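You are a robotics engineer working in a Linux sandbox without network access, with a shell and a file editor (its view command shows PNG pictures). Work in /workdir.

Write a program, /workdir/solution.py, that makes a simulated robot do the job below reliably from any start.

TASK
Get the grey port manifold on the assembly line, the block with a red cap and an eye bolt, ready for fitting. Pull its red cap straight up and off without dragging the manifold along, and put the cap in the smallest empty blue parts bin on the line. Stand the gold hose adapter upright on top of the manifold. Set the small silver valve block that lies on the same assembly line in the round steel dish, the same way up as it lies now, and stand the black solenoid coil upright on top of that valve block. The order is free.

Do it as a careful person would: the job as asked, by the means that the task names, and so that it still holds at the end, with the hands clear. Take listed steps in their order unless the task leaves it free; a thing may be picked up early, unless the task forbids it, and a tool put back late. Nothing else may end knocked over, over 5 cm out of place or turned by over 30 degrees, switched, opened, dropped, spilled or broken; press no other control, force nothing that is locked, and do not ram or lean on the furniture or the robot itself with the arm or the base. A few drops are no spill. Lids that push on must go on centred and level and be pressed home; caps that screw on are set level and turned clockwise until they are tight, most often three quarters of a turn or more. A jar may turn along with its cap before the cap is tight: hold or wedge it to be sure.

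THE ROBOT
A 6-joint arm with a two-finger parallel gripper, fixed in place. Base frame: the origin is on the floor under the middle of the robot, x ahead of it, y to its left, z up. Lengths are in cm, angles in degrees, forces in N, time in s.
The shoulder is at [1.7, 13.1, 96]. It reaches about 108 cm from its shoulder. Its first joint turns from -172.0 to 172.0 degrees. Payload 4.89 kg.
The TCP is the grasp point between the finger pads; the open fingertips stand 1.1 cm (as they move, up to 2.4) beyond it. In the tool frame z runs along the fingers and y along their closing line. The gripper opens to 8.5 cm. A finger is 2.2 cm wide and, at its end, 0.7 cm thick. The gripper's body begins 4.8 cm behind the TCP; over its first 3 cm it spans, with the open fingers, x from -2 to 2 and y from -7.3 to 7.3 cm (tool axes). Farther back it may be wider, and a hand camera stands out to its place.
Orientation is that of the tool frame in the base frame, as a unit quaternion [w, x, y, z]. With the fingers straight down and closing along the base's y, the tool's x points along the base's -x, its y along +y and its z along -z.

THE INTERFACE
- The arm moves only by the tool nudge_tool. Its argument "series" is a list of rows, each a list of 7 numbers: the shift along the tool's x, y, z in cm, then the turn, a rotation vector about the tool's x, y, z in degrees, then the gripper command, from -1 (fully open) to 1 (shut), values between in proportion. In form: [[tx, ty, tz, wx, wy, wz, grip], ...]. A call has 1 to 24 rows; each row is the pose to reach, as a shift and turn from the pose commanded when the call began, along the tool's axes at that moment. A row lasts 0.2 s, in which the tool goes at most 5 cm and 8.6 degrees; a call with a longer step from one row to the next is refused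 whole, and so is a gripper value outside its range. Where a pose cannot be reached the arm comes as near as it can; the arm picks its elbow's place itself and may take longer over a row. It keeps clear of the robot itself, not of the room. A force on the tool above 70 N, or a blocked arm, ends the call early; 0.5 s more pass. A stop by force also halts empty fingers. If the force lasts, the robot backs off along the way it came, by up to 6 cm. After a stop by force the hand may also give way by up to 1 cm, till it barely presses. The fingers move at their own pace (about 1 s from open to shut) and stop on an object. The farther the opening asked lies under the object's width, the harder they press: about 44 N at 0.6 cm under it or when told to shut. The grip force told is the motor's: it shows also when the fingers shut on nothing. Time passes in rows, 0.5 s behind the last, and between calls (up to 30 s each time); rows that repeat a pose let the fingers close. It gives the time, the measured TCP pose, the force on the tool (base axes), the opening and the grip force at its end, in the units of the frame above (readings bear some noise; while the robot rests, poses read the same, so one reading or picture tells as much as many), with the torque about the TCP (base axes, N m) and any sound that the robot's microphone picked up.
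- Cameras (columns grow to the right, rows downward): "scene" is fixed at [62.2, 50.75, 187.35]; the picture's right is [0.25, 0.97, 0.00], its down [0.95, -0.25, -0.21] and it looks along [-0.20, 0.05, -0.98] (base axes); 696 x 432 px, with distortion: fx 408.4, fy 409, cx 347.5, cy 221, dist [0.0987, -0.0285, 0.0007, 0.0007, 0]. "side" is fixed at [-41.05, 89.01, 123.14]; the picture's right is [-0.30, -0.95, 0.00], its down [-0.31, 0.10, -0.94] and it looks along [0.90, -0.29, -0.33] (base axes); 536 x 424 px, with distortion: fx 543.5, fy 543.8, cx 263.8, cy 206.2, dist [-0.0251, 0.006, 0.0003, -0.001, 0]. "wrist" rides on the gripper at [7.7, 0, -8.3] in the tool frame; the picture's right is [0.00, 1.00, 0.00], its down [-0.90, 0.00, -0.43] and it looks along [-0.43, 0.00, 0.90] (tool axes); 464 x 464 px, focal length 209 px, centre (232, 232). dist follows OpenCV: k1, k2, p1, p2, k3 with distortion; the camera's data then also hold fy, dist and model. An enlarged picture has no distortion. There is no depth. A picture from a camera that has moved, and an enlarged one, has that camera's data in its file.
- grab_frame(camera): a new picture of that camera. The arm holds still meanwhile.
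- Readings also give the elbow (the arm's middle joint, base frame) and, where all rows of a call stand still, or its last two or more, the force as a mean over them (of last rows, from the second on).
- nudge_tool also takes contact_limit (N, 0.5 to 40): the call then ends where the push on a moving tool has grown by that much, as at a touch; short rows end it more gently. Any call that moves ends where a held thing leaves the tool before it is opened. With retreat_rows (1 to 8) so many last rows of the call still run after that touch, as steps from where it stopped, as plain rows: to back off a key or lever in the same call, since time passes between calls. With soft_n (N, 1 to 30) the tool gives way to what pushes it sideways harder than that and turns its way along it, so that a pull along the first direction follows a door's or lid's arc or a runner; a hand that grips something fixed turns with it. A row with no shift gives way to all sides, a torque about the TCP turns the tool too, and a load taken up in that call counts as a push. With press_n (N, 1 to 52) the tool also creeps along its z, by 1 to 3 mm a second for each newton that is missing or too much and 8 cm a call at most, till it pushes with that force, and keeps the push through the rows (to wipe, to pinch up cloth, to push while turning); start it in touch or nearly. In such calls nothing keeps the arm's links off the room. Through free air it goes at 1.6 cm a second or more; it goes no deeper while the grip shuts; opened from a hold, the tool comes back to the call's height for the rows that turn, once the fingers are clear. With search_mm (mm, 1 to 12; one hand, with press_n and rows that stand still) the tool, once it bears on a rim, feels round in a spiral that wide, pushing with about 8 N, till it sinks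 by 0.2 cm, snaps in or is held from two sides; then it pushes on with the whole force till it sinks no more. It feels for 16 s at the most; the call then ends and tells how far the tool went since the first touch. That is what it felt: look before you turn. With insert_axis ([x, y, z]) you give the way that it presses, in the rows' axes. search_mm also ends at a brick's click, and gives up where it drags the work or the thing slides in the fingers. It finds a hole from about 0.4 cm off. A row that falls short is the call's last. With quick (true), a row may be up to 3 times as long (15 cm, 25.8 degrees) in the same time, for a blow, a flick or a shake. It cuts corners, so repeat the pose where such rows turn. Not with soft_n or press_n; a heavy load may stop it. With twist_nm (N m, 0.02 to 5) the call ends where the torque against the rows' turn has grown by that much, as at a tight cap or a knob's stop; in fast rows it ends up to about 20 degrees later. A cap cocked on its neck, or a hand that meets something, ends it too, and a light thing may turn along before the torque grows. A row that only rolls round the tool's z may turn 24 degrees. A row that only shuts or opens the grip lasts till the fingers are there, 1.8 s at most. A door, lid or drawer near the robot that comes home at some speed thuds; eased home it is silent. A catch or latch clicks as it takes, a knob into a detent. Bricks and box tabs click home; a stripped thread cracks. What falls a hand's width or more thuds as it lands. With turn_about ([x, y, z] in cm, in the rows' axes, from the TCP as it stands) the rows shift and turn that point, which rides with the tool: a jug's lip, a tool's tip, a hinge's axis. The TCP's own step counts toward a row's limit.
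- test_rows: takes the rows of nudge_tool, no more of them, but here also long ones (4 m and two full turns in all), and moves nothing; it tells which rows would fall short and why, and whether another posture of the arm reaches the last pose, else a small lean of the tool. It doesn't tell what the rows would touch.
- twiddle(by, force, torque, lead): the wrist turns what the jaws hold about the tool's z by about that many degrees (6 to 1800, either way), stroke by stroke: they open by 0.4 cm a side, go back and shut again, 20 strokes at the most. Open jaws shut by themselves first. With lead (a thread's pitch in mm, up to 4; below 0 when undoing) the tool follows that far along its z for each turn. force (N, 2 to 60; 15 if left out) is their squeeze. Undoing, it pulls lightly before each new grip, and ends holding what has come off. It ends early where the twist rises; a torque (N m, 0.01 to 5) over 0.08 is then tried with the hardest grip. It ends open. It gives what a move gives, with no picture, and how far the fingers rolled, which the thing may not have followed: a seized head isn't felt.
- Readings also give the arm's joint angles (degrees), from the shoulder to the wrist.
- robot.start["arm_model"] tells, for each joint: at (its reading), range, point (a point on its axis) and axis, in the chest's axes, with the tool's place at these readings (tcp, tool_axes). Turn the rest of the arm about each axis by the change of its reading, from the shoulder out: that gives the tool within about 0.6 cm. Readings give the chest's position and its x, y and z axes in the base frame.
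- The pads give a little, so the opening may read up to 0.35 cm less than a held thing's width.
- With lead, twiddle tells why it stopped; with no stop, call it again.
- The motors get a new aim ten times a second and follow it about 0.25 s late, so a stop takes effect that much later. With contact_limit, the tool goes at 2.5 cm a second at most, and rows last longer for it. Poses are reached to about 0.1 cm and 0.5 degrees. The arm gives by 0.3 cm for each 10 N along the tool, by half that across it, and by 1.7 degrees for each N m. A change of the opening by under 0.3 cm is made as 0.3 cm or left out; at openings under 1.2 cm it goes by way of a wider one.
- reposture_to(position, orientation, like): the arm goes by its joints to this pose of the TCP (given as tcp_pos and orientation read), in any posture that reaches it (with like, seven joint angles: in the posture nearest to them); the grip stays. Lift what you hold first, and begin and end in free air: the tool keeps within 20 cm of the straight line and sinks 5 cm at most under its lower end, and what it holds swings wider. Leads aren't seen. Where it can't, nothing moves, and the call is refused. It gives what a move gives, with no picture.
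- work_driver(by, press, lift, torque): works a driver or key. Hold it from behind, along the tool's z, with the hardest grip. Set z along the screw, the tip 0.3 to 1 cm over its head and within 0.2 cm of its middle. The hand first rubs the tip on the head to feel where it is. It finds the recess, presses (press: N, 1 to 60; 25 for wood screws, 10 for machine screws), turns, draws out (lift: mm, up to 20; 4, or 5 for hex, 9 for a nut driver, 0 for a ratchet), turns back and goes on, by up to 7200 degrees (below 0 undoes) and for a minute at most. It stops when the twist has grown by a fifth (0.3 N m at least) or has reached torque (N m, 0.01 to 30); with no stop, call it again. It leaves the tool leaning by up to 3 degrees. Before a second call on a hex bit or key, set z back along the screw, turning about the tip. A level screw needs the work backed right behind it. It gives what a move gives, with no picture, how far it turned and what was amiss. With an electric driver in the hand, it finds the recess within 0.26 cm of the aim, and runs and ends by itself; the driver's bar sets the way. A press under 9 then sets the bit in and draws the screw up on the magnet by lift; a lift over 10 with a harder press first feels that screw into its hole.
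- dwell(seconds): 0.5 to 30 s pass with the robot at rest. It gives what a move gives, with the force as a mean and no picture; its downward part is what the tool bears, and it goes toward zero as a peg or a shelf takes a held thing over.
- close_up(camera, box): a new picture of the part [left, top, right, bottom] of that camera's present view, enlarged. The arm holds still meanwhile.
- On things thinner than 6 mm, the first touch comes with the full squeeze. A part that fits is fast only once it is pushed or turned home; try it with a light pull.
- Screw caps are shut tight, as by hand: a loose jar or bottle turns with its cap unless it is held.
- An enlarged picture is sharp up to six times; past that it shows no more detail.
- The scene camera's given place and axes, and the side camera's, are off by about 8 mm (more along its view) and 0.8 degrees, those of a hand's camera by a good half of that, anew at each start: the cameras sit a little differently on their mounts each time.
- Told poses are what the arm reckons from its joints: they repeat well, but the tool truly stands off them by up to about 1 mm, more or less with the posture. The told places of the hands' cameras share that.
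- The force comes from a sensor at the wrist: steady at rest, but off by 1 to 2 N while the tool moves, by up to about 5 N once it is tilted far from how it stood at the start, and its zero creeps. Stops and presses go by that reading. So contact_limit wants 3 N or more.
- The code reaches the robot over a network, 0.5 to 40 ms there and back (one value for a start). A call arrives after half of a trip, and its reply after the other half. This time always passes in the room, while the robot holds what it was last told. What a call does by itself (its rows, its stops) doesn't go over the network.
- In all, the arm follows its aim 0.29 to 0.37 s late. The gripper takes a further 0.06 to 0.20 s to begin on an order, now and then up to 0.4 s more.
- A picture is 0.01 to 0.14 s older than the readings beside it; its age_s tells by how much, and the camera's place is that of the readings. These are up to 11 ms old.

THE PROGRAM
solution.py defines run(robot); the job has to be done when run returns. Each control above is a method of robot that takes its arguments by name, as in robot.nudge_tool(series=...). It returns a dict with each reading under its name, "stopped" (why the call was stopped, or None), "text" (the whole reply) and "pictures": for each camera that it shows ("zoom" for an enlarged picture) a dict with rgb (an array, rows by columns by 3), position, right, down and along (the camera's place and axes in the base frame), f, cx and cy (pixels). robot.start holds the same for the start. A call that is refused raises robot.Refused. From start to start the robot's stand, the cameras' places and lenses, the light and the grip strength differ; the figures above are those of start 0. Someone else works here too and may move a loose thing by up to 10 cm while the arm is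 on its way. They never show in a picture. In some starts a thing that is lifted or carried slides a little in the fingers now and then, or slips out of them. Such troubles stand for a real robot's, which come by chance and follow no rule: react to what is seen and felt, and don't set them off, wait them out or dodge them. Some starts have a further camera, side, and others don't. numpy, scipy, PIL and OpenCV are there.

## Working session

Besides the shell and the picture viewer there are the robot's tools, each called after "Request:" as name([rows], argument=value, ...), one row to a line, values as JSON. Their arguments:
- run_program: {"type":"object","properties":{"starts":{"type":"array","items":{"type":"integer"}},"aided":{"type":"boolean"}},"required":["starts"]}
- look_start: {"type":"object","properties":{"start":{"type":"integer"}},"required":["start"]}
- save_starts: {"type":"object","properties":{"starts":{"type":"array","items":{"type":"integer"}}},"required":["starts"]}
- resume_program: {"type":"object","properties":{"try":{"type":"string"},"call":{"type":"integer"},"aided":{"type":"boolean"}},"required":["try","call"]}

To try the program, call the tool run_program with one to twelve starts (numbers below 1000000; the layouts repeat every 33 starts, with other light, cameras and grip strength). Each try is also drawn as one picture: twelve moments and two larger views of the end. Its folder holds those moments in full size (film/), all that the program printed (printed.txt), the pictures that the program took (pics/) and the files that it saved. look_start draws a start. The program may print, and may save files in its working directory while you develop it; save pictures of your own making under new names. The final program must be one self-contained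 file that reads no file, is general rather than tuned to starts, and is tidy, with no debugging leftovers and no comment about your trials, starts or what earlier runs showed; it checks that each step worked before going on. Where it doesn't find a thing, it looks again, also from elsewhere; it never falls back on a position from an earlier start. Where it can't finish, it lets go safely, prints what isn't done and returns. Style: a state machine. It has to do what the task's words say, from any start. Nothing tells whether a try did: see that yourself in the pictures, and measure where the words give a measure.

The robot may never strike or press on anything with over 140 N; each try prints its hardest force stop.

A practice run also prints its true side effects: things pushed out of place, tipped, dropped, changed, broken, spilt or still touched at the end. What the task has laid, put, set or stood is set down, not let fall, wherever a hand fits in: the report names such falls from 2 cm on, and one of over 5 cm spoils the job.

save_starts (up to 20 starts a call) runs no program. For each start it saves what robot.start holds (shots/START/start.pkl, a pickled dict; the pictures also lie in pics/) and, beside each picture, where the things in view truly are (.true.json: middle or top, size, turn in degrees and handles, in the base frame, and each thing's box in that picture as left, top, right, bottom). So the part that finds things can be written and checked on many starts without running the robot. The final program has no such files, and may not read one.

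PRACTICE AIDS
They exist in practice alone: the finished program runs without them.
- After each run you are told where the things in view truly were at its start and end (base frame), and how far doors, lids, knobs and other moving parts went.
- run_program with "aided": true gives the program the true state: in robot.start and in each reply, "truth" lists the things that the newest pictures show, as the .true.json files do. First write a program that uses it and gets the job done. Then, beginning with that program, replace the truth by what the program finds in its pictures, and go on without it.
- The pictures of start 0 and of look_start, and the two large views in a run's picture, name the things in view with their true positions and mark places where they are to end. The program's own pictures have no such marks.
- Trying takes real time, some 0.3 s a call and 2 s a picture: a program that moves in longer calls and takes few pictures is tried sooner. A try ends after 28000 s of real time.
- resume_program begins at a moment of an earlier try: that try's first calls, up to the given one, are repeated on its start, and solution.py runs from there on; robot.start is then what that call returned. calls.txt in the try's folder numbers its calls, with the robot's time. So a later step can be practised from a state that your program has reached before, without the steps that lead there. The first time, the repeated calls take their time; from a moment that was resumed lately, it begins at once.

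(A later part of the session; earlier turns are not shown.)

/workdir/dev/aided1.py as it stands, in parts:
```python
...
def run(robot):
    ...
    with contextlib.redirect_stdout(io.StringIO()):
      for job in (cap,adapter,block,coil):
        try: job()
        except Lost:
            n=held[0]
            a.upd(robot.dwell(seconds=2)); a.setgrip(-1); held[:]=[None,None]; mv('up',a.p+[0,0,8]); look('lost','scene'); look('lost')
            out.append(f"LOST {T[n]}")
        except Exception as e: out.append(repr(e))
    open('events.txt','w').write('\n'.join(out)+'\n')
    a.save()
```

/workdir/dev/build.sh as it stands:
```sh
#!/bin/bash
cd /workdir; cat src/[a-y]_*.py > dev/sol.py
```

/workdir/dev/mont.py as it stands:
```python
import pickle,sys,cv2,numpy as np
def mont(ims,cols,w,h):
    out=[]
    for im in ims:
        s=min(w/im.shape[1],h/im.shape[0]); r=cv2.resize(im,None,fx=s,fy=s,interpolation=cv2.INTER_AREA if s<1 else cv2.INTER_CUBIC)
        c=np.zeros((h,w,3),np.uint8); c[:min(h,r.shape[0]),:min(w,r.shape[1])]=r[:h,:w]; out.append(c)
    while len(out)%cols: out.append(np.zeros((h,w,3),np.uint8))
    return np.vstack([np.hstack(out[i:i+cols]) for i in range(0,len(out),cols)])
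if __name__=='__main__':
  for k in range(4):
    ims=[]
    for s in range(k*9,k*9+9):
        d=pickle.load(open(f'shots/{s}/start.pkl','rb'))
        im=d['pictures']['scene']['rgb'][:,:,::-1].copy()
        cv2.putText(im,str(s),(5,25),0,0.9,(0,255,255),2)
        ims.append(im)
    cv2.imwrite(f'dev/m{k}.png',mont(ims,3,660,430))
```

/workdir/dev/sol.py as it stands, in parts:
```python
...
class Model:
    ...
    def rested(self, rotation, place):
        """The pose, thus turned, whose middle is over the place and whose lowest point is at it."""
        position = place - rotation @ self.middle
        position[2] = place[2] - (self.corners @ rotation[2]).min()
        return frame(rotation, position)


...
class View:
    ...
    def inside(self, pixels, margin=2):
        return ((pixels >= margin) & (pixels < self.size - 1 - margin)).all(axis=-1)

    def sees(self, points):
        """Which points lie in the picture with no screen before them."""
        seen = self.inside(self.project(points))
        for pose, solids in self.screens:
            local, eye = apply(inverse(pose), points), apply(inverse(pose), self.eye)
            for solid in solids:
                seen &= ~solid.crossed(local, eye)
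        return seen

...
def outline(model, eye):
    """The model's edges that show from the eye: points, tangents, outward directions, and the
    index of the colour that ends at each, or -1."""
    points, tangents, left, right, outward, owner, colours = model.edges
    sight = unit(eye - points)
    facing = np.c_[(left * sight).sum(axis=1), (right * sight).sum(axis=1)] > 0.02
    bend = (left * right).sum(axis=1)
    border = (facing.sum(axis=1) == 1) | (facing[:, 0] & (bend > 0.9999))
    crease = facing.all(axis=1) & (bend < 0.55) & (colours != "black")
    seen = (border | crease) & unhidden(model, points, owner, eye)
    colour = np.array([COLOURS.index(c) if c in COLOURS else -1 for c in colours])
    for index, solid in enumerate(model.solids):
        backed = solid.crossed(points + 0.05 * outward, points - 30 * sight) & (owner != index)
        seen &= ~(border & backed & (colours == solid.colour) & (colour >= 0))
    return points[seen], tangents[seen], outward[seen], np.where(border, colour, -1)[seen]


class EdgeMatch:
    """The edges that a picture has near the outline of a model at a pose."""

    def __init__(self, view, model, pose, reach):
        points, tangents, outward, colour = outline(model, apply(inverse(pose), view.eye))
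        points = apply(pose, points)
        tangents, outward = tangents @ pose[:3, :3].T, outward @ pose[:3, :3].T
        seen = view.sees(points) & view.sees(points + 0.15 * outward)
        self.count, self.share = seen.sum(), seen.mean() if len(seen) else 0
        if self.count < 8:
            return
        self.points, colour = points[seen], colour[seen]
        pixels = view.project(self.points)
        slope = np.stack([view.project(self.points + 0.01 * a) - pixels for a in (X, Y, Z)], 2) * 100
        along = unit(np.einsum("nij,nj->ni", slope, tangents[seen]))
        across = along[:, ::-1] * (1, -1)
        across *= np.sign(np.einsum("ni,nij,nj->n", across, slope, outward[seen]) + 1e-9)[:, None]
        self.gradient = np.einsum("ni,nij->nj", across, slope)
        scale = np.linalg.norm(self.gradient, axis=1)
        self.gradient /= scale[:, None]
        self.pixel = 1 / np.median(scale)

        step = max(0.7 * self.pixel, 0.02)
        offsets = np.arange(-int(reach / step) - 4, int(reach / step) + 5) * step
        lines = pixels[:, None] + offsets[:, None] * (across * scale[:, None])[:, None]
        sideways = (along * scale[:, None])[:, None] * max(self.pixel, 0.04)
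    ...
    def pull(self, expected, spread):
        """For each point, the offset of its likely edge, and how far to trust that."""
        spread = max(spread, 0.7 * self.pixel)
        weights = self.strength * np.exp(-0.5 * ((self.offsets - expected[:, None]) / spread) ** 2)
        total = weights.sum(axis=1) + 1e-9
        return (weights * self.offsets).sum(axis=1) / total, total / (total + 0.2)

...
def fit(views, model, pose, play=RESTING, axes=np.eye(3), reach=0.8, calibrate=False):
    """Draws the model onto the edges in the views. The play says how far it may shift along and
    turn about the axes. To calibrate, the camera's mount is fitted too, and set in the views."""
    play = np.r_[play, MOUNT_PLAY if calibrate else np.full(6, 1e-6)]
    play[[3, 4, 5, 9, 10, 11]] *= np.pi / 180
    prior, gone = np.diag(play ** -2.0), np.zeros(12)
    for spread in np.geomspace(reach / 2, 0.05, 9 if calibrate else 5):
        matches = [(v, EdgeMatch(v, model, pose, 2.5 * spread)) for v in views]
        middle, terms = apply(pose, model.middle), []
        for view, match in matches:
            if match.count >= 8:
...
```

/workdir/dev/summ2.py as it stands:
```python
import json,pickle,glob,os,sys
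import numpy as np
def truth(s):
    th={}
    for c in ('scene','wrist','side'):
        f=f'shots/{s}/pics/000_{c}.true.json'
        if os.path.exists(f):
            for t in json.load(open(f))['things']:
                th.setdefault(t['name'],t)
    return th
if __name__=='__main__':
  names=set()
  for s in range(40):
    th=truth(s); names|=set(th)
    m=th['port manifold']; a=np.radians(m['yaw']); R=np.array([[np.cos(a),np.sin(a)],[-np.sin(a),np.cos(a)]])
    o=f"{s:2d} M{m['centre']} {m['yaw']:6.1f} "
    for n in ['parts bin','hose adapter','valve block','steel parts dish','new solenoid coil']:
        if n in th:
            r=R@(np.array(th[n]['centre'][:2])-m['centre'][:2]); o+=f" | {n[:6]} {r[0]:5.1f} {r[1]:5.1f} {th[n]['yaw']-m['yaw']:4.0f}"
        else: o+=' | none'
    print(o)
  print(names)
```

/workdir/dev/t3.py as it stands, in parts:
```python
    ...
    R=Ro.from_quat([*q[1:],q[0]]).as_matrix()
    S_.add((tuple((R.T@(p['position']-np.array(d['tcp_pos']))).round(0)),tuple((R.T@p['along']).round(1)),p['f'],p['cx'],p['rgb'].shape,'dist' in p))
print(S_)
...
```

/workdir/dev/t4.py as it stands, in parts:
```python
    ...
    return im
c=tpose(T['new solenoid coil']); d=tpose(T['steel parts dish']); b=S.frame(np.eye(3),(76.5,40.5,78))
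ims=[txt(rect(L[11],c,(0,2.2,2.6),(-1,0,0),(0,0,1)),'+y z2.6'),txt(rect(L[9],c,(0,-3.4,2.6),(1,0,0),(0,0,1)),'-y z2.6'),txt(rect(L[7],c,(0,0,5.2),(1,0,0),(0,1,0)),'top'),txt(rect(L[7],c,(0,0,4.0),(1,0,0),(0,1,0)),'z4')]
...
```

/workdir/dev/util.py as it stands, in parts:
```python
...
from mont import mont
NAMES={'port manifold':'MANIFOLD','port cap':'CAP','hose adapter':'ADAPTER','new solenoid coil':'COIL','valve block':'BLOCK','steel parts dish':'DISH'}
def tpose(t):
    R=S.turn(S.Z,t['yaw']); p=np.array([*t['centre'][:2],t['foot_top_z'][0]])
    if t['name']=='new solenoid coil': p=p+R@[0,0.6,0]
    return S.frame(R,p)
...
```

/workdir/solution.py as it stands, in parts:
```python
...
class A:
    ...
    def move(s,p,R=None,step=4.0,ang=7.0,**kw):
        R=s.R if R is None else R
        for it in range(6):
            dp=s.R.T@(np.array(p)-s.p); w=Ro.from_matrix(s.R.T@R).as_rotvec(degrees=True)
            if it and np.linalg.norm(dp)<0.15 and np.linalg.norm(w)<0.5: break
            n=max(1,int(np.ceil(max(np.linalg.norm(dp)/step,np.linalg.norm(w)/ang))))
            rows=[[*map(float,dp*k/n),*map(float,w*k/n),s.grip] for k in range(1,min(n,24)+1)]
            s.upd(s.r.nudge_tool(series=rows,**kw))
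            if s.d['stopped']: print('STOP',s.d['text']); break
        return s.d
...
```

View /workdir/dev/a.png

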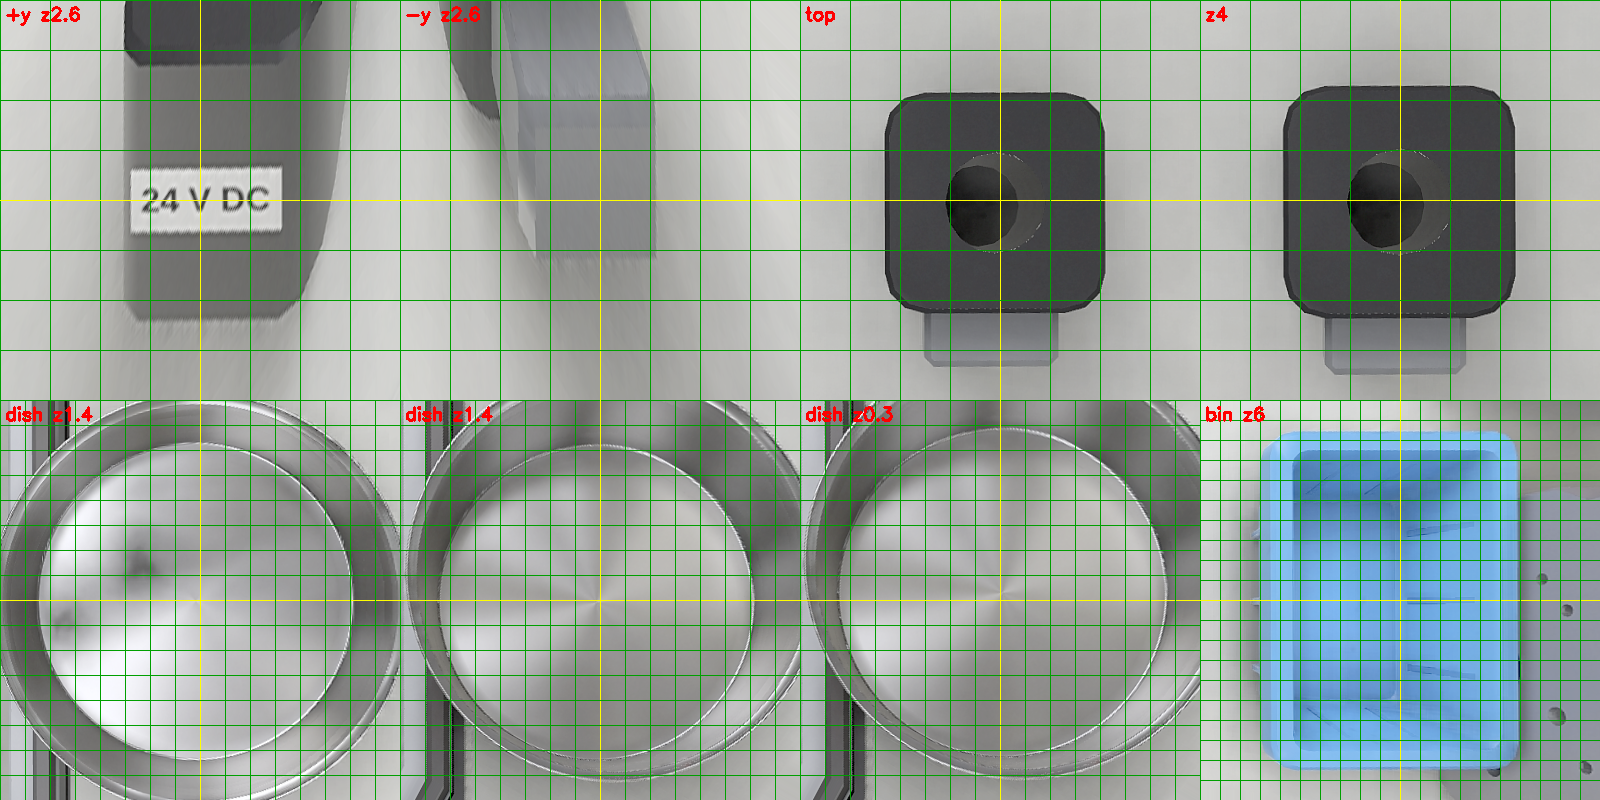

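```bash
cd /workdir && cat > src/a_head.py <<'E'
"""Ready the port manifold, and stack the valve block and its coil in the steel dish.

Things are found by fitting simple solid models to the edges and colours in the wrist camera's
pictures. Grasps and paths are chosen by their clearance from what was found, and a state machine
runs the job. Lengths are in cm, angles in degrees, and poses are 4x4 matrices in the base frame.
"""
import functools
import itertools
from collections import Counter
from dataclasses import dataclass
from enum import Enum, auto

import cv2
import numpy as np
from scipy.ndimage import gaussian_filter1d
from scipy.optimize import least_squares
from scipy.spatial import ConvexHull
from scipy.spatial.transform import Rotation

X, Y, Z = np.eye(3)


class Trouble(Exception):
    """A step did not work as planned."""


# ---------------------------------------------------------------------------------- geometry

def norm(v):
    return np.linalg.norm(v, axis=-1)


def unit(v):
    return v / np.maximum(norm(v), 1e-12)[..., None]


def turn(axis, degrees):
    return cv2.Rodrigues(np.radians(np.asarray(axis, float) * degrees))[0]


def turn_vector(rotation):
    return Rotation.from_matrix(rotation).as_rotvec(degrees=True)


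def angle(a, b):
    return np.degrees(np.arctan2(norm(np.cross(a, b)), a @ b))


def swing(a, b):
    """The smallest rotation that takes direction a to b."""
    return turn(unit(np.cross(a, b) + 1e-9 * np.roll(a, 1)), angle(a, b))


def heading(v):
    return np.degrees(np.arctan2(v[1], v[0]))


def wrapped(degrees):
    return (degrees + 180) % 360 - 180


def frame(rotation=np.eye(3), position=(0, 0, 0)):
    pose = np.eye(4)
    pose[:3, :3], pose[:3, 3] = rotation, position
    return pose


def inverse(pose):
    return frame(pose[:3, :3].T, -pose[:3, :3].T @ pose[:3, 3])


def apply(pose, points):
    return np.asarray(points, float) @ pose[:3, :3].T + pose[:3, 3]


def shifted(pose, shift):
    return frame(pose[:3, :3], pose[:3, 3] + shift)


def lattice(xs, ys, zs):
    return np.stack(np.meshgrid(xs, ys, zs, indexing="ij"), axis=-1).reshape(-1, 3).astype(float)


def circle(radius, sides=14, centre=(0, 0)):
    a = np.arange(sides) * 2 * np.pi / sides
    return np.c_[np.cos(a), np.sin(a)] * radius + centre


def rectangle(length, width, corner=0.0, steps=3):
    """Outline of a rectangle whose corners are rounded in so many straight steps."""
    arc = np.linspace(0, np.pi / 2, steps + 1)
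    quarter = np.c_[np.cos(arc), np.sin(arc)] * corner + [length / 2 - corner, width / 2 - corner]
    half = np.vstack([quarter, quarter[::-1] * (-1, 1)])
    return np.vstack([half, -half])


def loft(*layers, axes=(0, 1, 2)):
    """Corner points of outlines stacked at given heights: (outline, height), ..."""
    points = np.vstack([np.c_[outline, np.full(len(outline), z)] for outline, z in layers])
    return points[:, axes]


class Solid:
    """A convex piece of a thing."""

    def __init__(self, points, colour="grey"):
        self.colour = colour
        self.hull = hull = ConvexHull(points)
        self.corners = hull.points[hull.vertices]
        self.triangles = hull.points[hull.simplices]
        self.planes = np.unique(hull.equations.round(4), axis=0)

    def edges(self):
        """Yields the two ends of each edge and the normals of the two faces that meet in it."""
        normals = self.hull.equations[:, :3]
        for i, neighbours in enumerate(self.hull.neighbors):
            for k, j in enumerate(neighbours):
                if j > i and normals[i] @ normals[j] < 0.9999:
                    yield (*np.delete(self.triangles[i], k, axis=0), normals[i], normals[j])

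    def skin(self):
        """Its corners, and points about a centimetre apart all over its faces."""
        weights = np.array([(i, j, 10 - i - j) for i in range(11) for j in range(11 - i)]) / 10
        points = (weights @ self.triangles).reshape(-1, 3)
        return np.vstack([self.corners, points[np.unique(points // 1.2, True, axis=0)[1]]])

    def distance(self, points):
        """How far the points lie outside (a lower bound), or, if negative, inside."""
        return (points @ self.planes[:, :3].T + self.planes[:, 3]).max(axis=1)

    def crossed(self, starts, ends):
        """Which of the segments run through the solid."""
        height = starts @ self.planes[:, :3].T + self.planes[:, 3]
        rate = (ends - starts) @ self.planes[:, :3].T
        at = -height / np.where(np.abs(rate) < 1e-9, 1e-9, rate)
        enter = np.where(rate <= -1e-9, at, 0).max(axis=1, initial=0)
        leave = np.where(rate > -1e-9, at, 1).min(axis=1, initial=1)
        return enter < leave
E
cat > src/b_models.py <<'E'


# ---------------------------------------------------------------------------------- the things

COLOURS = ("red", "gold", "blue", "black")


@dataclass
class Mark:
    """A round hole or spot in a face."""
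    centre: tuple
    normal: np.ndarray
    radius: float
    colour: str = "grey"


@dataclass
class Pinch:
    """A place where the finger pads can close on a thing."""
    point: tuple
    axis: np.ndarray
    width: float


@dataclass(eq=False)
class Model:
    """A thing's shape in its own frame, whose origin is the middle of its foot."""
    name: str
    solids: list
    marks: list = ()
    pinches: list = ()
    walls: list = ()        # what a hollow thing is made of
    deck: float = None      # the height at which other things stand in it or on it
    period: float = 360     # the turn after which it looks the same; 0 if it is round
    spacing: float = 0.25   # between the points of its edges
    slack: float = 0.11     # how far its edges may lie from the true ones

    def __post_init__(self):
        self.body = self.walls or self.solids
        self.corners = np.vstack([solid.corners for solid in self.solids])
        self.skin = np.vstack([solid.skin() for solid in self.solids])
        self.middle = Z * self.corners[:, 2].max() / 2
        self.radius = norm(self.corners - self.middle).max()
        edges, patches = [], []
        for index, solid in enumerate(self.solids):
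            for a, b, left, right in solid.edges():
                count = int(norm(b - a) / self.spacing + 0.6)
                edges += [(a + (b - a) * (k + 0.5) / count, unit(b - a), left, right,
                           unit(left + right), index, solid.colour) for k in range(count)]
            if solid.colour in COLOURS:
                patches += [(triangle.mean(axis=0), plane[:3], index, COLOURS.index(solid.colour))
                            for triangle, plane in zip(solid.triangles, solid.hull.equations)]
        for mark in self.marks:
            centre, u = np.array(mark.centre, float), np.roll(mark.normal, 1)
            index = np.argmin([abs(solid.distance(centre[None])[0]) for solid in self.solids])
            for c, s in circle(1.0, max(8, int(2 * np.pi * mark.radius / self.spacing))):
                outward = c * u + s * np.cross(mark.normal, u)
                edges.append((centre + mark.radius * outward, np.cross(mark.normal, outward),
                              mark.normal, mark.normal, outward, index, mark.colour))
        self.edges = [np.array(column) for column in zip(*edges)]
        self.patches = [np.array(column) for column in zip(*patches)]

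    def stances(self, ups=(Z,)):
        """Poses resting at the origin, with any of these of its directions up, at any yaw."""
        poses = []
        for up in ups:
            period = self.period if abs(up[2]) > 0.99 else 360
            for yaw in range(0, max(period, 1), 15):
                rotation = turn(Z, yaw) @ swing(up, Z)
                position = -rotation @ self.middle
                position[2] = -(self.corners @ rotation[2]).min()
                poses.append(frame(rotation, position))
        return poses


def hollow(foot, rim, height, deck):
    """The floor and the walls of a vessel with these outlines."""
    sides = [[k - 1, k] for k in range(len(rim))]
    return [Solid(loft((foot, 0), (foot, deck)))] + [
        Solid(loft((foot[s], 0), (0.9 * foot[s], 0), (rim[s], height), (0.85 * rim[s], height)))
        for s in sides]


def round_pinches(height, width):
    return [Pinch((0, 0, height), np.append(axis, 0), width) for axis in circle(1.0, 24)[:12]]


def bin_solids(length, width, height):
    rim, lip = rectangle(length, width, 1.0), height - 0.9
    foot = rectangle(length - 0.75 * height, width - 0.75 * height, 0.8)
    return [loft((rim, lip), (rim, height)), loft((foot, 0), (0.88 * rim, lip))]


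def bin_model(length, width, height):
    foot = rectangle(length - 0.6 * height, width - 0.6 * height, steps=0)
    return Model("parts bin", [Solid(points, "blue") for points in bin_solids(length, width, height)],
                 walls=hollow(foot, rectangle(length, width, steps=0), height, 0.3),
                 deck=0.3, period=180, spacing=0.5, slack=0.35)


EYE, PORT = (-3.3, 0.0), np.array([3.0, 0.0, 5.6])
MANIFOLD = Model("manifold", [
    Solid(loft((rectangle(12, 9, 0.7), 0), (rectangle(11.9, 8.9, 0.7), 5.6))),
    Solid(loft((circle(1.3, centre=EYE), 5.6), (circle(0.8, centre=EYE), 6.6))),
    Solid(loft(*[(circle(r, 16, (EYE[0], 8.95)), y)
                 for r, y in ((2.1, -0.55), (2.5, -0.25), (2.5, 0.25), (2.1, 0.55))],
               axes=(0, 2, 1))),
], deck=5.6, spacing=0.4)

CAP = Model("red cap", [
    Solid(loft((circle(1.65), 0), (circle(1.65), 0.35)), "red"),
    Solid(loft((circle(1.33), 0.35), (circle(1.24), 2.2)), "red"),
], pinches=round_pinches(1.4, 3.3) + [Pinch((0, 0, 1.1), Z, 2.2)], period=0, spacing=0.2)

ADAPTER = Model("hose adapter", [
    Solid(loft((circle(1.56, 6), 0), (circle(1.56, 6), 0.9)), "gold"),
    Solid(loft((circle(1.06), 0.9), (circle(1.06), 3.05), (circle(0.72), 3.8)), "gold"),
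], [Mark((0, 0, 3.8), Z, 0.5)], round_pinches(2.3, 2.1), period=60, spacing=0.15)

COIL = Model("solenoid coil", [
    Solid(loft(*[(rectangle(side, side, 0.7), z)
                 for side, z in ((4.15, 0), (4.4, 0.13), (4.4, 5.07), (4.15, 5.2))]), "black"),
    Solid(loft((rectangle(2.8, 2.8, 0.15, 1), -2.2), (rectangle(2.7, 2.7, 0.15, 1), -3.35),
               axes=(0, 2, 1)) + 2.6 * Z),
], pinches=[Pinch((0, 0, 3), X, 4.4), Pinch((0, -0.6, 2.6), Y, 5.6), Pinch((0, 0, 2.6), Z, 5.2)])

BLOCK = Model("valve block", [
    Solid(loft((rectangle(7, 5, 0.3, 1), 0), (rectangle(7, 5, 0.3, 1), 5))),
    Solid(loft(*[(circle(1.2, 6, (0, 2.5)), x) for x in (-4.1, -3.5)], axes=(2, 0, 1)), "gold"),
], [Mark((x, 0, 5), Z, 0.57, "black") for x in (-1.3, 1.3)]
    + [Mark((x, y, 5), Z, 0.3) for x in (-2.7, 2.7) for y in (-1.7, 1.7)],
    [Pinch((x, 0, 2.6), axis, 5.0) for x in (-0.8, 0, 0.8) for axis in (Y, Z)], deck=5.0)

DISH = Model("steel dish", [Solid(loft((circle(6.6, 32), 0), (circle(7.4, 32), 4.15)))],
             [Mark((0, 0, 1.4), Z, 6.28)], walls=hollow(circle(6.8, 16), circle(7.6, 16), 4.2, 1.4),
             deck=1.4, period=0, spacing=0.4, slack=0.15)


# ---------------------------------------------------------------------------------- the hand

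FULL_OPENING, FINGER_WIDTH = 8.5, 2.2
FINGERS_DOWN = np.diag([-1.0, 1.0, -1.0])


def hand_rotation(yaw, tilt, roll=0.0):
    """Fingers down, the camera behind them as seen along the yaw, the wrist tilted back."""
    return turn(Z, yaw) @ turn(Y, -tilt) @ turn(X, roll) @ FINGERS_DOWN


def hand_angles(pose):
    """Yaw, tilt and roll of the hand."""
    x, y, z = (pose[:3, :3] @ FINGERS_DOWN).T
    return np.array([heading(x), np.degrees(np.arcsin(np.clip(x[2], -1, 1))), heading((z[2], y[2]))])


def fingertip(opening):
    """How far the fingertips stand beyond the TCP: they swing forward as they shut."""
    return 5.715 * np.sqrt(1 - (0.645 - (FULL_OPENING - opening) / 11.43) ** 2) - 3.27


@functools.lru_cache(None)
def hand_model(opening):
    """Fingers, linkage, body, wrist and camera, in the tool frame."""
    y, z = opening / 2, fingertip(opening)
    crank = (6.2 - 0.08 * (FULL_OPENING - opening), -8.7 + 0.28 * (FULL_OPENING - opening))

    def link(half_width, *joints):
        outline = np.vstack([circle(0.55, 8, joint) for joint in joints])
        return loft((outline, -half_width), (outline, half_width), axes=(2, 0, 1))

    finger = [lattice((-FINGER_WIDTH / 2, FINGER_WIDTH / 2), (y, y + 0.75), (z - 3.75, z)),
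              link(1.35, (y + 0.9, z - 2.2), (y + 0.75, z - 4.45), (y + 2.55, z - 5.1)),
              link(1.95, (y + 0.75, z - 4.45), (1.3, -7.75)),
              link(1.35, (y + 2.55, z - 5.1), crank)]
    body = [loft((rectangle(4.0, 5.0), -4.8), (rectangle(4.0, 7.8), -6.7), (circle(3.9, 12), -10)),
            loft((circle(3.9, 12), -10), (circle(4.2, 12), -18)),
            lattice((-6.2, -3.5), (-1.8, 1.8), (-12.0, -8.3)),
            lattice(*[(-1.4, 1.4)] * 3) @ turn(Y, -25).T + (8.3, 0, -9.6)]
    return Model("hand", [Solid(p) for p in finger + [f * (1, -1, 1) for f in finger] + body],
                 spacing=9)
E
cat > src/c_vision.py <<'E'


# ---------------------------------------------------------------------------------- seeing

DIRECTIONS = 8


class View:
    """One picture, with its camera and with the screens: posed solids that may hide things."""

    def __init__(self, picture, mount=np.eye(4), screens=()):
        self.told = frame(np.c_[picture["right"], picture["down"], picture["along"]],
                          picture["position"])
        self.mount, self.screens = mount, screens
        self.focal, self.centre = picture["f"], np.array([picture["cx"], picture["cy"]]) - 0.5
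        rgb = cv2.GaussianBlur(picture["rgb"].astype(np.float32), (0, 0), 0.7)
        self.size = np.array(rgb.shape[1::-1])
        self.tone, light = np.log(rgb + 20), rgb.mean(axis=2)
        r, g, b = np.moveaxis(rgb / (rgb.sum(axis=2, keepdims=True) + 25), 2, 0)
        red = (r - np.maximum(g, b) - 0.15) / 0.2
        strengths = {"red": red,
                     "gold": np.minimum((np.minimum(g, r - 0.04) - b - 0.05) / 0.1, 2 - red),
                     "blue": (b - r - 0.08) / 0.16,
                     "black": (0.55 - light / np.percentile(light, 90)) / 0.3}
        self.colour = np.clip(np.dstack([strengths[c] for c in COLOURS]), 0, 1).astype(np.float32)

    @property
    def camera(self):
        return self.told @ self.mount

    @property
    def eye(self):
        return self.camera[:3, 3]

    def project(self, points):
        local = apply(inverse(self.camera), points)
        return local[..., :2] / np.maximum(local[..., 2:], 1e-3) * self.focal + self.centre

    def ray(self, pixel):
        return unit(self.camera[:3, :3] @ np.append(pixel - self.centre, self.focal))

    def sees(self, points):
        """Which points lie in the picture with no screen before them."""
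        pixels = self.project(points)
        seen = ((pixels >= 2) & (pixels < self.size - 3)).all(axis=-1)
        for pose, solids in self.screens:
            local, eye = apply(inverse(pose), points), apply(inverse(pose), self.eye)
            local += 0.15 * unit(eye - local)
            for solid in solids:
                seen &= ~solid.crossed(local, eye)
        return seen

    @staticmethod
    def sample(image, pixels):
        return cv2.remap(image, np.clip(pixels, -9, 9999).astype(np.float32), None,
                         cv2.INTER_LINEAR, borderMode=cv2.BORDER_REPLICATE)

    def blobs(self, colour, least):
        """The pixels of each patch of a colour, the largest first."""
        mask = (self.colour[..., COLOURS.index(colour)] > 0.5).astype(np.uint8)
        count, labels, stats, _ = cv2.connectedComponentsWithStats(mask)
        blobs = [np.argwhere(labels == k)[:, ::-1] for k in range(1, count) if stats[k, 4] >= least]
        return sorted(blobs, key=len, reverse=True)

    def features(self, tolerance):
        """For each pixel: the edges within the tolerance, by direction, and then its colours."""
        dx, dy = (cv2.Sobel(self.tone, -1, *order) / 8 for order in ((1, 0), (0, 1)))
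        energy = (dx * dx + dy * dy).mean(axis=2)
        twice = np.arctan2((-2 * dx * dy).mean(axis=2), (dy * dy - dx * dx).mean(axis=2))
        disc = cv2.getStructuringElement(cv2.MORPH_ELLIPSE, (2 * tolerance + 1,) * 2)
        edges = np.dstack([
            cv2.blur(cv2.dilate(energy / (energy + 0.018 ** 2) * np.cos(twice - a).clip(0) ** 2, disc),
                     (3, 3)) for a in np.arange(DIRECTIONS) * 2 * np.pi / DIRECTIONS])
        return np.dstack([edges - 0.6 * edges.mean(axis=2, keepdims=True), self.colour])


def unhidden(model, points, owner, eye):
    """Which of the model's points are not behind another part of it, seen from the eye."""
    seen = np.ones(len(points), bool)
    for index, solid in enumerate(model.solids):
        seen &= (owner == index) | ~solid.crossed(points + 0.03 * unit(eye - points), eye)
    return seen


def outline(model, pose, eye):
    """The model's edges that show from the eye: points, tangents, outward directions, and the
    index of the colour that ends at each, or -1."""
    points, tangents, left, right, outward, owner, colours = model.edges
    eye = apply(inverse(pose), eye)
    sight = unit(eye - points)
    facing = np.c_[(left * sight).sum(axis=1), (right * sight).sum(axis=1)] > 0.02
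    bend = (left * right).sum(axis=1)
    border = (facing.sum(axis=1) == 1) | (facing[:, 0] & (bend > 0.9999))
    crease = facing.all(axis=1) & (bend < 0.55) & (colours != "blue")
    seen = (border | crease) & unhidden(model, points, owner, eye)
    colour = (colours[:, None] == COLOURS) @ np.arange(1, len(COLOURS) + 1) - 1
    for index, solid in enumerate(model.solids):
        if solid.colour in COLOURS:
            backed = solid.crossed(points + 0.05 * outward, points - 30 * sight) & (owner != index)
            seen &= ~(border & backed & (colours == solid.colour))
    return (apply(pose, points[seen]), tangents[seen] @ pose[:3, :3].T,
            outward[seen] @ pose[:3, :3].T, np.where(border, colour, -1)[seen])


def tints(model, pose, eye):
    """Points on the model's coloured faces that show from the eye, and their colours' indices."""
    if not model.patches:
        return np.zeros((0, 3)), np.zeros(0, int)
    points, normals, owner, colours = model.patches
    eye = apply(inverse(pose), eye)
    seen = ((normals * unit(eye - points)).sum(axis=1) > 0.3) & unhidden(model, points, owner, eye)
    return apply(pose, points[seen]), colours[seen]


class EdgeMatch:
    """The edges that a picture has near the outline of a model at a pose."""

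    def __init__(self, view, model, pose, reach):
        points, tangents, outward, colour = outline(model, pose, view.eye)
        seen = view.sees(points) & view.sees(points + 0.15 * outward)
        self.view, self.share, self.usable = view, seen.sum() / max(len(seen), 1), seen.sum() >= 8
        if not self.usable:
            return
        self.points, colour = points[seen], colour[seen]
        pixels = view.project(self.points)
        slope = np.dstack([view.project(self.points + 0.01 * a) - pixels for a in (X, Y, Z)]) * 100
        along = unit(np.einsum("nij,nj->ni", slope, tangents[seen]))
        across = along[:, ::-1] * (1, -1)
        across *= np.sign(np.einsum("ni,nij,nj->n", across, slope, outward[seen]) + 1e-9)[:, None]
        gradient = np.einsum("ni,nij->nj", across, slope)
        scale = norm(gradient)[:, None]
        self.gradient, self.pixel = unit(gradient), 1 / np.median(scale)

        step = max(0.7 * self.pixel, 0.02)
        offsets = np.arange(-int(reach / step) - 4, int(reach / step) + 5) * step
        lines = pixels[:, None] + offsets[:, None] * (across * scale)[:, None]
        sideways = (along * scale)[:, None] * max(self.pixel, 0.04)

        def slopes(image):
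            profile = sum(view.sample(image, lines + k * sideways) for k in range(-2, 3)) / 5
            return gaussian_filter1d(profile, 1.0, axis=1, order=1)

        plain = np.sqrt((slopes(view.tone) ** 2).mean(axis=2)) / 0.012
        tinted = -slopes(view.colour)[np.arange(len(colour)), :, colour] / 0.06
        response = np.where((colour >= 0)[:, None], tinted, plain)
        before, here, after = response[:, :-2], response[:, 1:-1], response[:, 2:]
        peak = (here > before) & (here >= after) & (here > 0)
        fine = 0.5 * (before - after) / np.minimum(before - 2 * here + after, -1e-6)
        self.offsets = offsets[1:-1] + np.where(peak, fine, 0) * step
        self.strength = np.where(peak, here ** 2 / (here ** 2 + 1), 0)

    def pull(self, expected, spread):
        """For each point, the offset of its likely edge, and how far to trust that."""
        spread = max(spread, 0.7 * self.pixel)
        weights = self.strength * np.exp(-0.5 * ((self.offsets - expected[:, None]) / spread) ** 2)
        total = weights.sum(axis=1) + 1e-9
        return (weights * self.offsets).sum(axis=1) / total, total / (total + 0.2)


@dataclass
class Fit:
    pose: np.ndarray
    score: float    # how much of what should show of the model does, 0 to 1
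    share: float    # how much of its outline is in view


def rate(views, model, pose):
    """How well the views bear out the model at the pose."""
    scores, shares = [], []
    for view in views:
        match, score = EdgeMatch(view, model, pose, model.slack + 0.1), 0.0
        if match.usable:
            near = np.abs(match.offsets) < max(model.slack, 1.1 * match.pixel)
            score = np.minimum(1, 1.5 * (match.strength * near).max(axis=1)).mean()
            points, colours = tints(model, pose, view.eye)
            seen = view.sees(points)
            if seen.sum() >= 3:
                values = view.sample(view.colour, view.project(points[seen])[None])[0]
                score *= min(1, (values[np.arange(seen.sum()), colours[seen]] > 0.4).mean() / 0.8)
        scores.append(score)
        shares.append(match.share)
    return Fit(pose, np.dot(scores, shares) / (sum(shares) + 1e-9), np.mean(shares))


RESTING = (3, 3, 0, 0, 0, 30)
UPRIGHT = (3, 3, 3, 0, 0, 30)
FREE = (3, 3, 3, 30, 30, 30)
MOUNT_PLAY = (0.5, 0.5, 0.5, 0.6, 0.6, 0.6)


def fit(views, model, pose, play=RESTING, axes=np.eye(3), reach=0.8, calibrate=False):
    """Draws the model onto the edges in the views. The play says how far it may shift along and
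    turn about the axes. To calibrate, the camera's mount is fitted too, and set in the views."""
    play = np.r_[play, np.multiply(MOUNT_PLAY, calibrate)] + 1e-4
    play[[3, 4, 5, 9, 10, 11]] *= np.pi / 180
    prior, gone = np.diag(play ** -2.0), np.zeros(12)
    if model.period == 0:
        spin = pose[:3, 2] @ axes
        prior[3:6, 3:6] += 1e6 * np.outer(spin, spin)
    for spread in np.geomspace(reach / 2, model.slack / 2, 9 if calibrate else 5):
        middle, terms = apply(pose, model.middle), []
        for view in views:
            match = EdgeMatch(view, model, pose, 2.5 * spread)
            if match.usable:
                g, points, lens = match.gradient, match.points, view.camera[:3, :3]
                terms.append((match, np.c_[g @ axes, np.cross(points - middle, g) @ axes,
                                           -g @ lens, -np.cross(points - view.eye, g) @ lens]))
        step = np.zeros(12)
        for _ in range(5):
            matrix, vector = prior.copy(), -prior @ gone
            for match, rows in terms:
                offset, trust = match.pull(rows @ step, spread)
                weighted = rows.T * trust / (0.1 + spread) ** 2
                matrix += weighted @ rows
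                vector += weighted @ offset
            step = np.linalg.solve(matrix, vector)
        gone += step
        twist = turn(axes @ step[3:6], 180 / np.pi)
        pose = frame(twist, middle + axes @ step[:3] - twist @ middle) @ pose
        if calibrate:
            for view in views:
                view.mount = view.mount @ frame(turn(step[9:], 180 / np.pi), step[6:9])
    return rate(views, model, pose)


def search(view, model, stances, places, keep=6):
    """The likeliest poses of the model, in any of the stances at any of the places."""
    places = places[view.sees(places + model.middle)]
    if not len(places):
        return []
    features = view.features(max(1, round(0.4 * view.focal / np.median(norm(places - view.eye)))))
    tiles, found = np.unique(places // 12, axis=0, return_inverse=True)[1].ravel(), []
    for tile, stance in itertools.product(range(tiles.max() + 1), stances):
        here = places[tiles == tile]
        pose, shifts = shifted(stance, here.mean(axis=0)), here - here.mean(axis=0)

        def mean_feature(points, channels):
            some = np.linspace(0, len(points) - 1, min(len(points), 60)).astype(int)
            pixels = view.project(points[some] + shifts[:, None]).round().clip(0, view.size - 1)
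            columns, rows = pixels.astype(int).T
            return features[rows, columns, channels[some, None]].mean(axis=0)

        points, tangents, _, _ = outline(model, pose, view.eye)
        direction = heading((view.project(points + 0.05 * tangents) - view.project(points)).T)
        score = mean_feature(points, (direction * DIRECTIONS / 180).round().astype(int) % DIRECTIONS)
        points, colours = tints(model, pose, view.eye)
        if len(points) >= 3:
            score *= 0.3 + 0.9 * mean_feature(points, DIRECTIONS + colours)
        found.append((score.max(), shifted(pose, shifts[score.argmax()])))
    best = []
    for _, pose in sorted(found, key=lambda entry: -entry[0]):
        if len(best) < keep and not any(norm(pose[:3, 3] - other[:3, 3]) < 1.5 and norm(
                turn_vector(pose[:3, :3].T @ other[:3, :3])) < 25 for other in best):
            best.append(pose)
    return best
E
dev/build.sh && cat > dev/t5.py <<'E'
from util import *
from summ2 import truth
import time
from scipy.spatial.transform import Rotation as Ro
print(len(S.hand_model(8.5).skin),len(S.BLOCK.skin))
for s in range(int(sys.argv[1]),int(sys.argv[2])):
    d=pickle.load(open(f'shots/{s}/start.pkl','rb')); q=d['orientation']
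    T=S.frame(Ro.from_quat([*q[1:],q[0]]).as_matrix(),d['tcp_pos'])
    v=S.View(d['pictures']['wrist'],screens=[(T,S.hand_model(8.5).solids)]); th=truth(s)
    m=tpose(th['port manifold']); places=S.apply(m,S.lattice(np.arange(-14,24,.6),np.arange(-60,30,.6),[0]))
    o=f'{s:2d}'
    for n,k in NAMES.items():
        if n not in th or k=='CAP': continue
        M=getattr(S,k); tp=tpose(th[n]); vis=S.rate([v],M,tp).share
        if vis<0.7: o+=f' | {k[:4]} hidden             '; continue
        t=time.time(); g=S.search(v,M,M.stances(),places); t=time.time()-t
        e=[S.norm(p[:3,3]-tp[:3,3]) for p in g]; rank=next((i for i,x in enumerate(e) if x<2),-1)
        F=[S.fit([v],M,p) for p in g]; good=[f.score for f in F if S.norm(f.pose[:3,3]-tp[:3,3])<2]; bad=[f.score for f in F if S.norm(f.pose[:3,3]-tp[:3,3])>=2]
        o+=f' | {k[:4]} r{rank:2d} {max(good,default=0):.2f}/{max(bad,default=0):.2f} {t:.1f}s'
    print(o,flush=True)
E
python3 dev/t5.py 0 20
```

```text
1059 171
 0 | MANI hidden              | ADAP hidden              | COIL hidden              | BLOC hidden              | DISH hidden             
 1 | MANI r 0 0.91/0.83 1.3s | ADAP r 0 0.79/0.32 0.4s | COIL r 0 0.82/0.00 1.8s | BLOC r 0 0.91/0.66 1.1s | DISH r 0 0.81/0.50 0.1s
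 2 | MANI r 0 0.91/0.60 1.5s | ADAP r 0 0.71/0.00 0.4s | COIL r 0 0.68/0.00 2.3s | BLOC hidden              | DISH r 0 0.79/0.54 0.2s
 3 | MANI hidden              | ADAP r 0 0.72/0.25 0.3s | COIL r 0 0.65/0.00 1.5s | BLOC r 0 0.84/0.42 0.9s | DISH r 0 0.95/0.52 0.1s
 4 | MANI r 0 0.92/0.60 1.4s | ADAP r 0 0.74/0.19 0.4s | COIL r 0 0.54/0.06 2.4s | BLOC r 0 0.78/0.56 1.3s | DISH r 0 0.79/0.52 0.1s
 5 | MANI r 0 0.79/0.54 1.0s | ADAP r 0 0.59/0.07 0.3s | COIL r 0 0.63/0.64 1.5s | BLOC hidden              | DISH hidden             
 6 | MANI hidden              | ADAP hidden              | COIL hidden              | BLOC hidden              | DISH hidden             
 7 | MANI hidden              | ADAP r 0 0.52/0.00 0.3s | COIL hidden              | BLOC hidden              | DISH hidden             
 8 | MANI r 0 0.84/0.53 1.0s | ADAP r 0 0.82/0.09 0.3s | COIL r 0 0.52/0.00 1.5s | BLOC r-1 0.81/0.50 0.9s | DISH hidden             
 9 | MANI hidden              | ADAP r 0 0.77/0.37 0.3s | COIL r 0 0.91/0.00 1.3s | BLOC hidden              | DISH r 0 0.82/0.49 0.1s
10 | MANI hidden              | ADAP hidden              | COIL hidden              | BLOC hidden              | DISH hidden             
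11 | MANI hidden              | ADAP r 0 0.80/0.30 0.2s | COIL r 0 0.78/0.00 1.2s | BLOC r 0 0.91/0.73 0.9s | DISH r 0 0.73/0.43 0.1s
12 | MANI r 0 0.86/0.57 1.0s | ADAP r 0 0.69/0.00 0.3s | COIL hidden              | BLOC hidden              | DISH hidden             
13 | MANI hidden              | ADAP r 0 0.74/0.27 0.4s | COIL r 0 0.62/0.00 1.7s | BLOC r 0 0.88/0.54 1.1s | DISH r 0 0.77/0.40 0.1s
14 | MANI r 0 0.83/0.68 0.8s | ADAP hidden              | COIL r 0 0.78/0.00 1.2s | BLOC hidden              | DISH hidden             
15 | MANI r 0 0.86/0.61 1.3s | ADAP r 0 0.76/0.14 0.4s | COIL r 0 0.93/0.00 1.8s | BLOC hidden              | DISH hidden             
16 | MANI r 0 0.92/0.54 1.5s | ADAP r 0 0.77/0.28 0.4s | COIL r 0 0.65/0.00 2.0s | BLOC r 0 0.86/0.68 1.3s | DISH r 0 0.89/0.51 0.2s
17 | MANI r 0 0.91/0.60 1.1s | ADAP r 0 0.83/0.18 0.3s | COIL r 0 0.73/0.76 1.9s | BLOC r 0 0.87/0.55 1.2s | DISH hidden             
18 | MANI r 0 0.85/0.56 1.1s | ADAP r 0 0.73/0.00 0.4s | COIL r 0 0.63/0.00 1.9s | BLOC hidden              | DISH hidden             
19 | MANI r 0 0.90/0.48 1.2s | ADAP r 0 0.73/0.09 0.3s | COIL r 0 0.91/0.00 1.9s | BLOC r 0 0.89/0.55 1.2s | DISH hidden             
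```

```bash
cd /workdir && python3 - <<'E'
import re
p='src/b_models.py'; s=open(p).read()
a=s.index('    def stances(self'); b=s.index('def hollow(')
s=s[:a]+'''    def rested(self, up, yaw):
        """Its pose when it rests on the origin with that one of its directions pointing up."""
        rotation = turn(Z, yaw) @ swing(up, Z)
        position = -rotation @ self.middle
        position[2] = -(self.corners @ rotation[2]).min()
        return frame(rotation, position)

    def stances(self, tumbled=False):
        """The ways in which it may rest that differ to the eye."""
        ups = [Z] if not tumbled else [Z, -Z, Y] + [-Y, X, -X] * (self.period == 360)
        return [self.rested(up, yaw) for up in ups
                for yaw in range(0, max(self.period, 1) if up[2] else 360, 15)]


'''+s[b:]
open(p,'w').write(s)
E
cat > src/d_arm.py <<'E'


# ---------------------------------------------------------------------------------- the arm

def stepping(poses, pace):
    """Poses along straight paths through these, at most the pace and 6 degrees apart. The hand
    turns the way that does not take it through facing the robot."""
    steps = []
    for pair in zip(poses, poses[1:]):
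        a, b = (np.r_[pose[:3, 3], hand_angles(pose)] for pose in pair)
        for end in (a, b):
            end[3] = heading(end) + wrapped(end[3] - heading(end))
        count = int(np.ceil(max(norm((b - a)[:3]) / pace, norm((b - a)[3:]) / 6) - 0.01))
        steps += [frame(hand_rotation(*s[3:]), s[:3]) for s in np.linspace(a, b, count + 1)[1:]]
    return steps


class Arm:
    """Works the robot's controls and keeps its latest readings."""

    def __init__(self, robot):
        self.robot, self.links = robot, robot.start["arm_model"]
        self.chest = frame(np.transpose(robot.start["chest axes"]), robot.start["chest position"])
        self.read(robot.start)
        self.wide = View(robot.start["pictures"]["wrist"])
        self.lens, self.mount = inverse(self.pose) @ self.wide.camera, np.eye(4)
        self.asked, self.held_width = FULL_OPENING, 0.0

    def read(self, reply):
        self.pose = frame(Rotation.from_quat(np.roll(reply["orientation"], -1)).as_matrix(),
                          reply["tcp_pos"])
        self.opening, self.force = reply["grip_width"], np.array(reply["contact_force"])
        return reply

    @property
    def holding(self):
        return 0 < 0.6 * self.held_width < self.opening

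    def send(self, poses, **options):
        """Runs one series of rows, and tells whether it was stopped."""
        rows = [[*step[:3, 3], *turn_vector(step[:3, :3]), 1 - 2 * self.asked / FULL_OPENING]
                for step in (inverse(self.pose) @ pose for pose in poses)]
        reply = self.read(self.robot.nudge_tool(series=np.round(rows, 4).tolist(), **options))
        if self.held_width and not self.holding:
            raise Trouble("it slipped out of the fingers")
        return bool(reply["stopped"])

    def feel(self, *poses, pace=1.0, **options):
        """Moves through the poses until something stops the hand, and tells whether it did."""
        for _ in range(3):
            steps = stepping([self.pose, *poses], pace)
            for first in range(0, len(steps), 24):
                if self.send(steps[first:first + 24], **options):
                    return True
            miss, poses = inverse(poses[-1]) @ self.pose, poses[-1:]
            error = max(norm(miss[:3, 3]), norm(turn_vector(miss[:3, :3])) / 5)
            if error < 0.12:
                break
        if error > 0.8:
            raise Trouble("the arm did not reach its pose")
        return False

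    def move(self, *poses, pace=3.0, **options):
        if self.feel(*poses, pace=pace, **options):
            raise Trouble("the hand met something on its way")

    def open_to(self, width):
        if abs(width - self.asked) > 0.1:
            self.asked, self.held_width = width, 0.0
            self.send([self.pose])

    def rest(self, seconds):
        self.read(self.robot.dwell(seconds=seconds))

    def picture(self, point=None, radius=None):
        """The wrist camera's whole picture, or its part round a point, enlarged."""
        if point is None:
            return self.read(self.robot.grab_frame(camera="wrist"))["pictures"]["wrist"]
        self.wide.told = self.pose @ self.lens @ self.mount
        pixels = self.wide.project(point + radius * unit(lattice(*[(-1, 0, 1)] * 3)))
        low, high, size = pixels.min(axis=0), pixels.max(axis=0), self.wide.size.min()
        side = int(np.clip((high - low).max(), size / 6 + 1, size))
        corner = np.clip((low + high - side) / 2, 0, self.wide.size - side).astype(int)
        box = [*corner.tolist(), *(corner + side).tolist()]
        return self.read(self.robot.close_up(camera="wrist", box=box))["pictures"]["zoom"]

    def joints_at(self, pose):
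        """Where the joints are with the hand at the pose; None if it is out of easy reach."""
        at, limits, axes, points = (np.array(self.links[k]) for k in ("at", "range", "axis", "point"))
        home = frame(np.transpose(self.links["tool_axes"]), self.links["tcp"])
        goal, joints = inverse(self.chest) @ pose, at.copy()
        joints[0] += heading(goal[:3, 3]) - heading(home[:3, 3])
        for _ in range(40):
            chain = [np.eye(4)]
            for axis, point, change in zip(axes, points, joints - at):
                rotation = turn(axis, change)
                chain.append(chain[-1] @ frame(rotation, point - rotation @ point))
            tool = chain[-1] @ home
            places = np.array([apply(link, point) for link, point in zip(chain, points)])
            spins = np.array([link[:3, :3] @ axis for link, axis in zip(chain, axes)])
            error = np.r_[(goal - tool)[:3, 3] / 30,
                          np.radians(turn_vector(goal[:3, :3] @ tool[:3, :3].T))]
            if norm(error) < 0.005:
                return apply(self.chest, places)
            slope = np.c_[np.cross(spins, tool[:3, 3] - places) / 30, spins]
            step = np.degrees(slope @ np.linalg.solve(slope.T @ slope + 0.003 * np.eye(6), error))
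            joints = np.clip(joints + step / max(1, np.abs(step).max() / 20), *(limits + (15, -15)).T)
        return None
E
cat > src/e_scene.py <<'E'


# ---------------------------------------------------------------------------------- the line

OVERHANG, HEADROOM = 5.0, 6.8   # machinery may stick out this far over the belt, from this height
TOUCH = 1000.0                  # the cost of running into something


@dataclass(eq=False)
class Thing:
    model: Model
    pose: np.ndarray

    @property
    def centre(self):
        return apply(self.pose, self.model.middle)

    def gaps(self, points, margin):
        """How near the points come to each of its parts, if they come near at all."""
        near = apply(inverse(self.pose), points[norm(points - self.centre) < self.model.radius + margin])
        return [solid.distance(near).min() for solid in self.model.body] if len(near) else []


class Line:
    """The free strip of the belt, between its front edge and the machinery, and the things on it.
    In its frame, x runs across from the front edge, y runs along, and z is up from the belt."""

    def __init__(self, views, manifold):
        steps = np.arange(-55, 55, 0.5)
        offsets = lattice(steps, steps, [0])
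        seen, bare = np.zeros((2, len(offsets)), bool)
        for view in views:
            points = manifold.pose[:3, 3] + offsets
            visible = view.sees(points)
            tone = view.sample(view.tone, view.project(points).reshape(len(steps), -1, 2)).reshape(-1, 3)
            beside = tone[visible & (np.abs(norm(offsets) - 11) < 3)]
            tone = tone - np.median(beside[beside.sum(axis=1) >= np.median(beside.sum(axis=1))], axis=0)
            seen |= visible
            bare |= visible & (np.abs(tone.mean(axis=1)) < 0.25) & (np.ptp(tone, axis=1) < 0.07)

        def profile(cells, yaw):
            return np.histogram(offsets[cells] @ turn(Z, yaw)[:, 0], np.arange(-50, 50.5, 1))[0]

        yaws = heading(manifold.centre) + np.arange(-90, 90, 0.5)
        self.facing = max(yaws, key=lambda yaw: (profile(bare, yaw) ** 2).sum())
        covered = profile(bare, self.facing) < 0.5 * profile(seen, self.facing)
        front, back = -covered[:50][::-1].argmax(), covered[50:].argmax()
        if min(-front, back) < 4:
            raise Trouble("the belt cannot be made out")
        self.across = turn(Z, self.facing)[:, 0]
        self.pose = frame(turn(Z, self.facing), manifold.pose[:3, 3] + front * self.across)
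        self.depth, self.things = back - front, [manifold]

    def places(self, point, reach, but=None):
        """Spots round the point where a thing may rest: on the belt, or in or on another thing."""
        steps = np.arange(-reach, reach, 0.6)
        local = lattice(steps, steps, [0])
        local = local[norm(local) < reach] + apply(inverse(self.pose), point) * (1, 1, 0)
        places = apply(self.pose, local[(local[:, 0] > -1) & (local[:, 0] < self.depth + 10)])
        for thing in self.things:
            if thing.model.deck and thing is not but:
                raised = places.copy()
                raised[:, 2] = thing.pose[2, 3] + thing.model.deck
                local = apply(inverse(thing.pose), raised - 0.1 * Z)
                on = np.any([solid.distance(local) < 0 for solid in thing.model.solids], axis=0)
                places[on] = np.maximum(places, raised)[on]
        return places

    def cost(self, points, but=None, margin=1.5):
        """Grows as the points come within the margin of the machinery, the belt or a thing."""
        across, _, height = apply(inverse(self.pose), points).T
        machinery = [(self.depth - across).min(),
                     np.maximum(self.depth - OVERHANG - across, HEADROOM - height).min()]
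        solid = [height.min()] + [gap for thing in self.things if thing is not but
                                  for gap in thing.gaps(points, margin)]
        shortfall = np.maximum(margin - np.array(machinery + solid), 0)
        return shortfall @ shortfall + TOUCH * (min(solid) < 0.1)

    def admits(self, joints):
        """Whether an arm with its joints there keeps off the belt and the machinery."""
        if joints is None:
            return False
        across, _, height = apply(inverse(self.pose), joints).T
        return across.max() < self.depth - 6 and height.min() > 9


def measure_bin(views, centre, belt):
    """The blue bin near the centre, shaped to its silhouettes, and whether it is empty."""
    directions, sightings, empty = circle(1.0, 24).T, [], True
    for view in views:
        pixel = view.project(centre)
        blobs = view.blobs("blue", 0.02 * view.size.prod())
        if not blobs:
            return None, False
        sightings.append((view, min(blobs, key=lambda blob: norm(blob.mean(axis=0) - pixel))))

    def pose_of(guess):
        return frame(turn(Z, guess[2]), (guess[0], guess[1], belt))

    def misfit(guess):
        corners = apply(pose_of(guess), np.vstack(bin_solids(*guess[3:])))
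        return np.hstack([((view.project(corners) @ directions).max(axis=0)
                           - (blob @ directions).max(axis=0)) * norm(centre - view.eye) / view.focal
                          for view, blob in sightings])

    best = min((least_squares(misfit, (*centre[:2], yaw, 20, 15, 7), loss="soft_l1", f_scale=0.1,
                              bounds=([-np.inf] * 3 + [8, 8, 3], np.inf)) for yaw in range(0, 180, 45)),
               key=lambda result: result.cost)
    if np.abs(best.fun).mean() > 0.5:
        return None, False
    length, width, height = best.x[3:]
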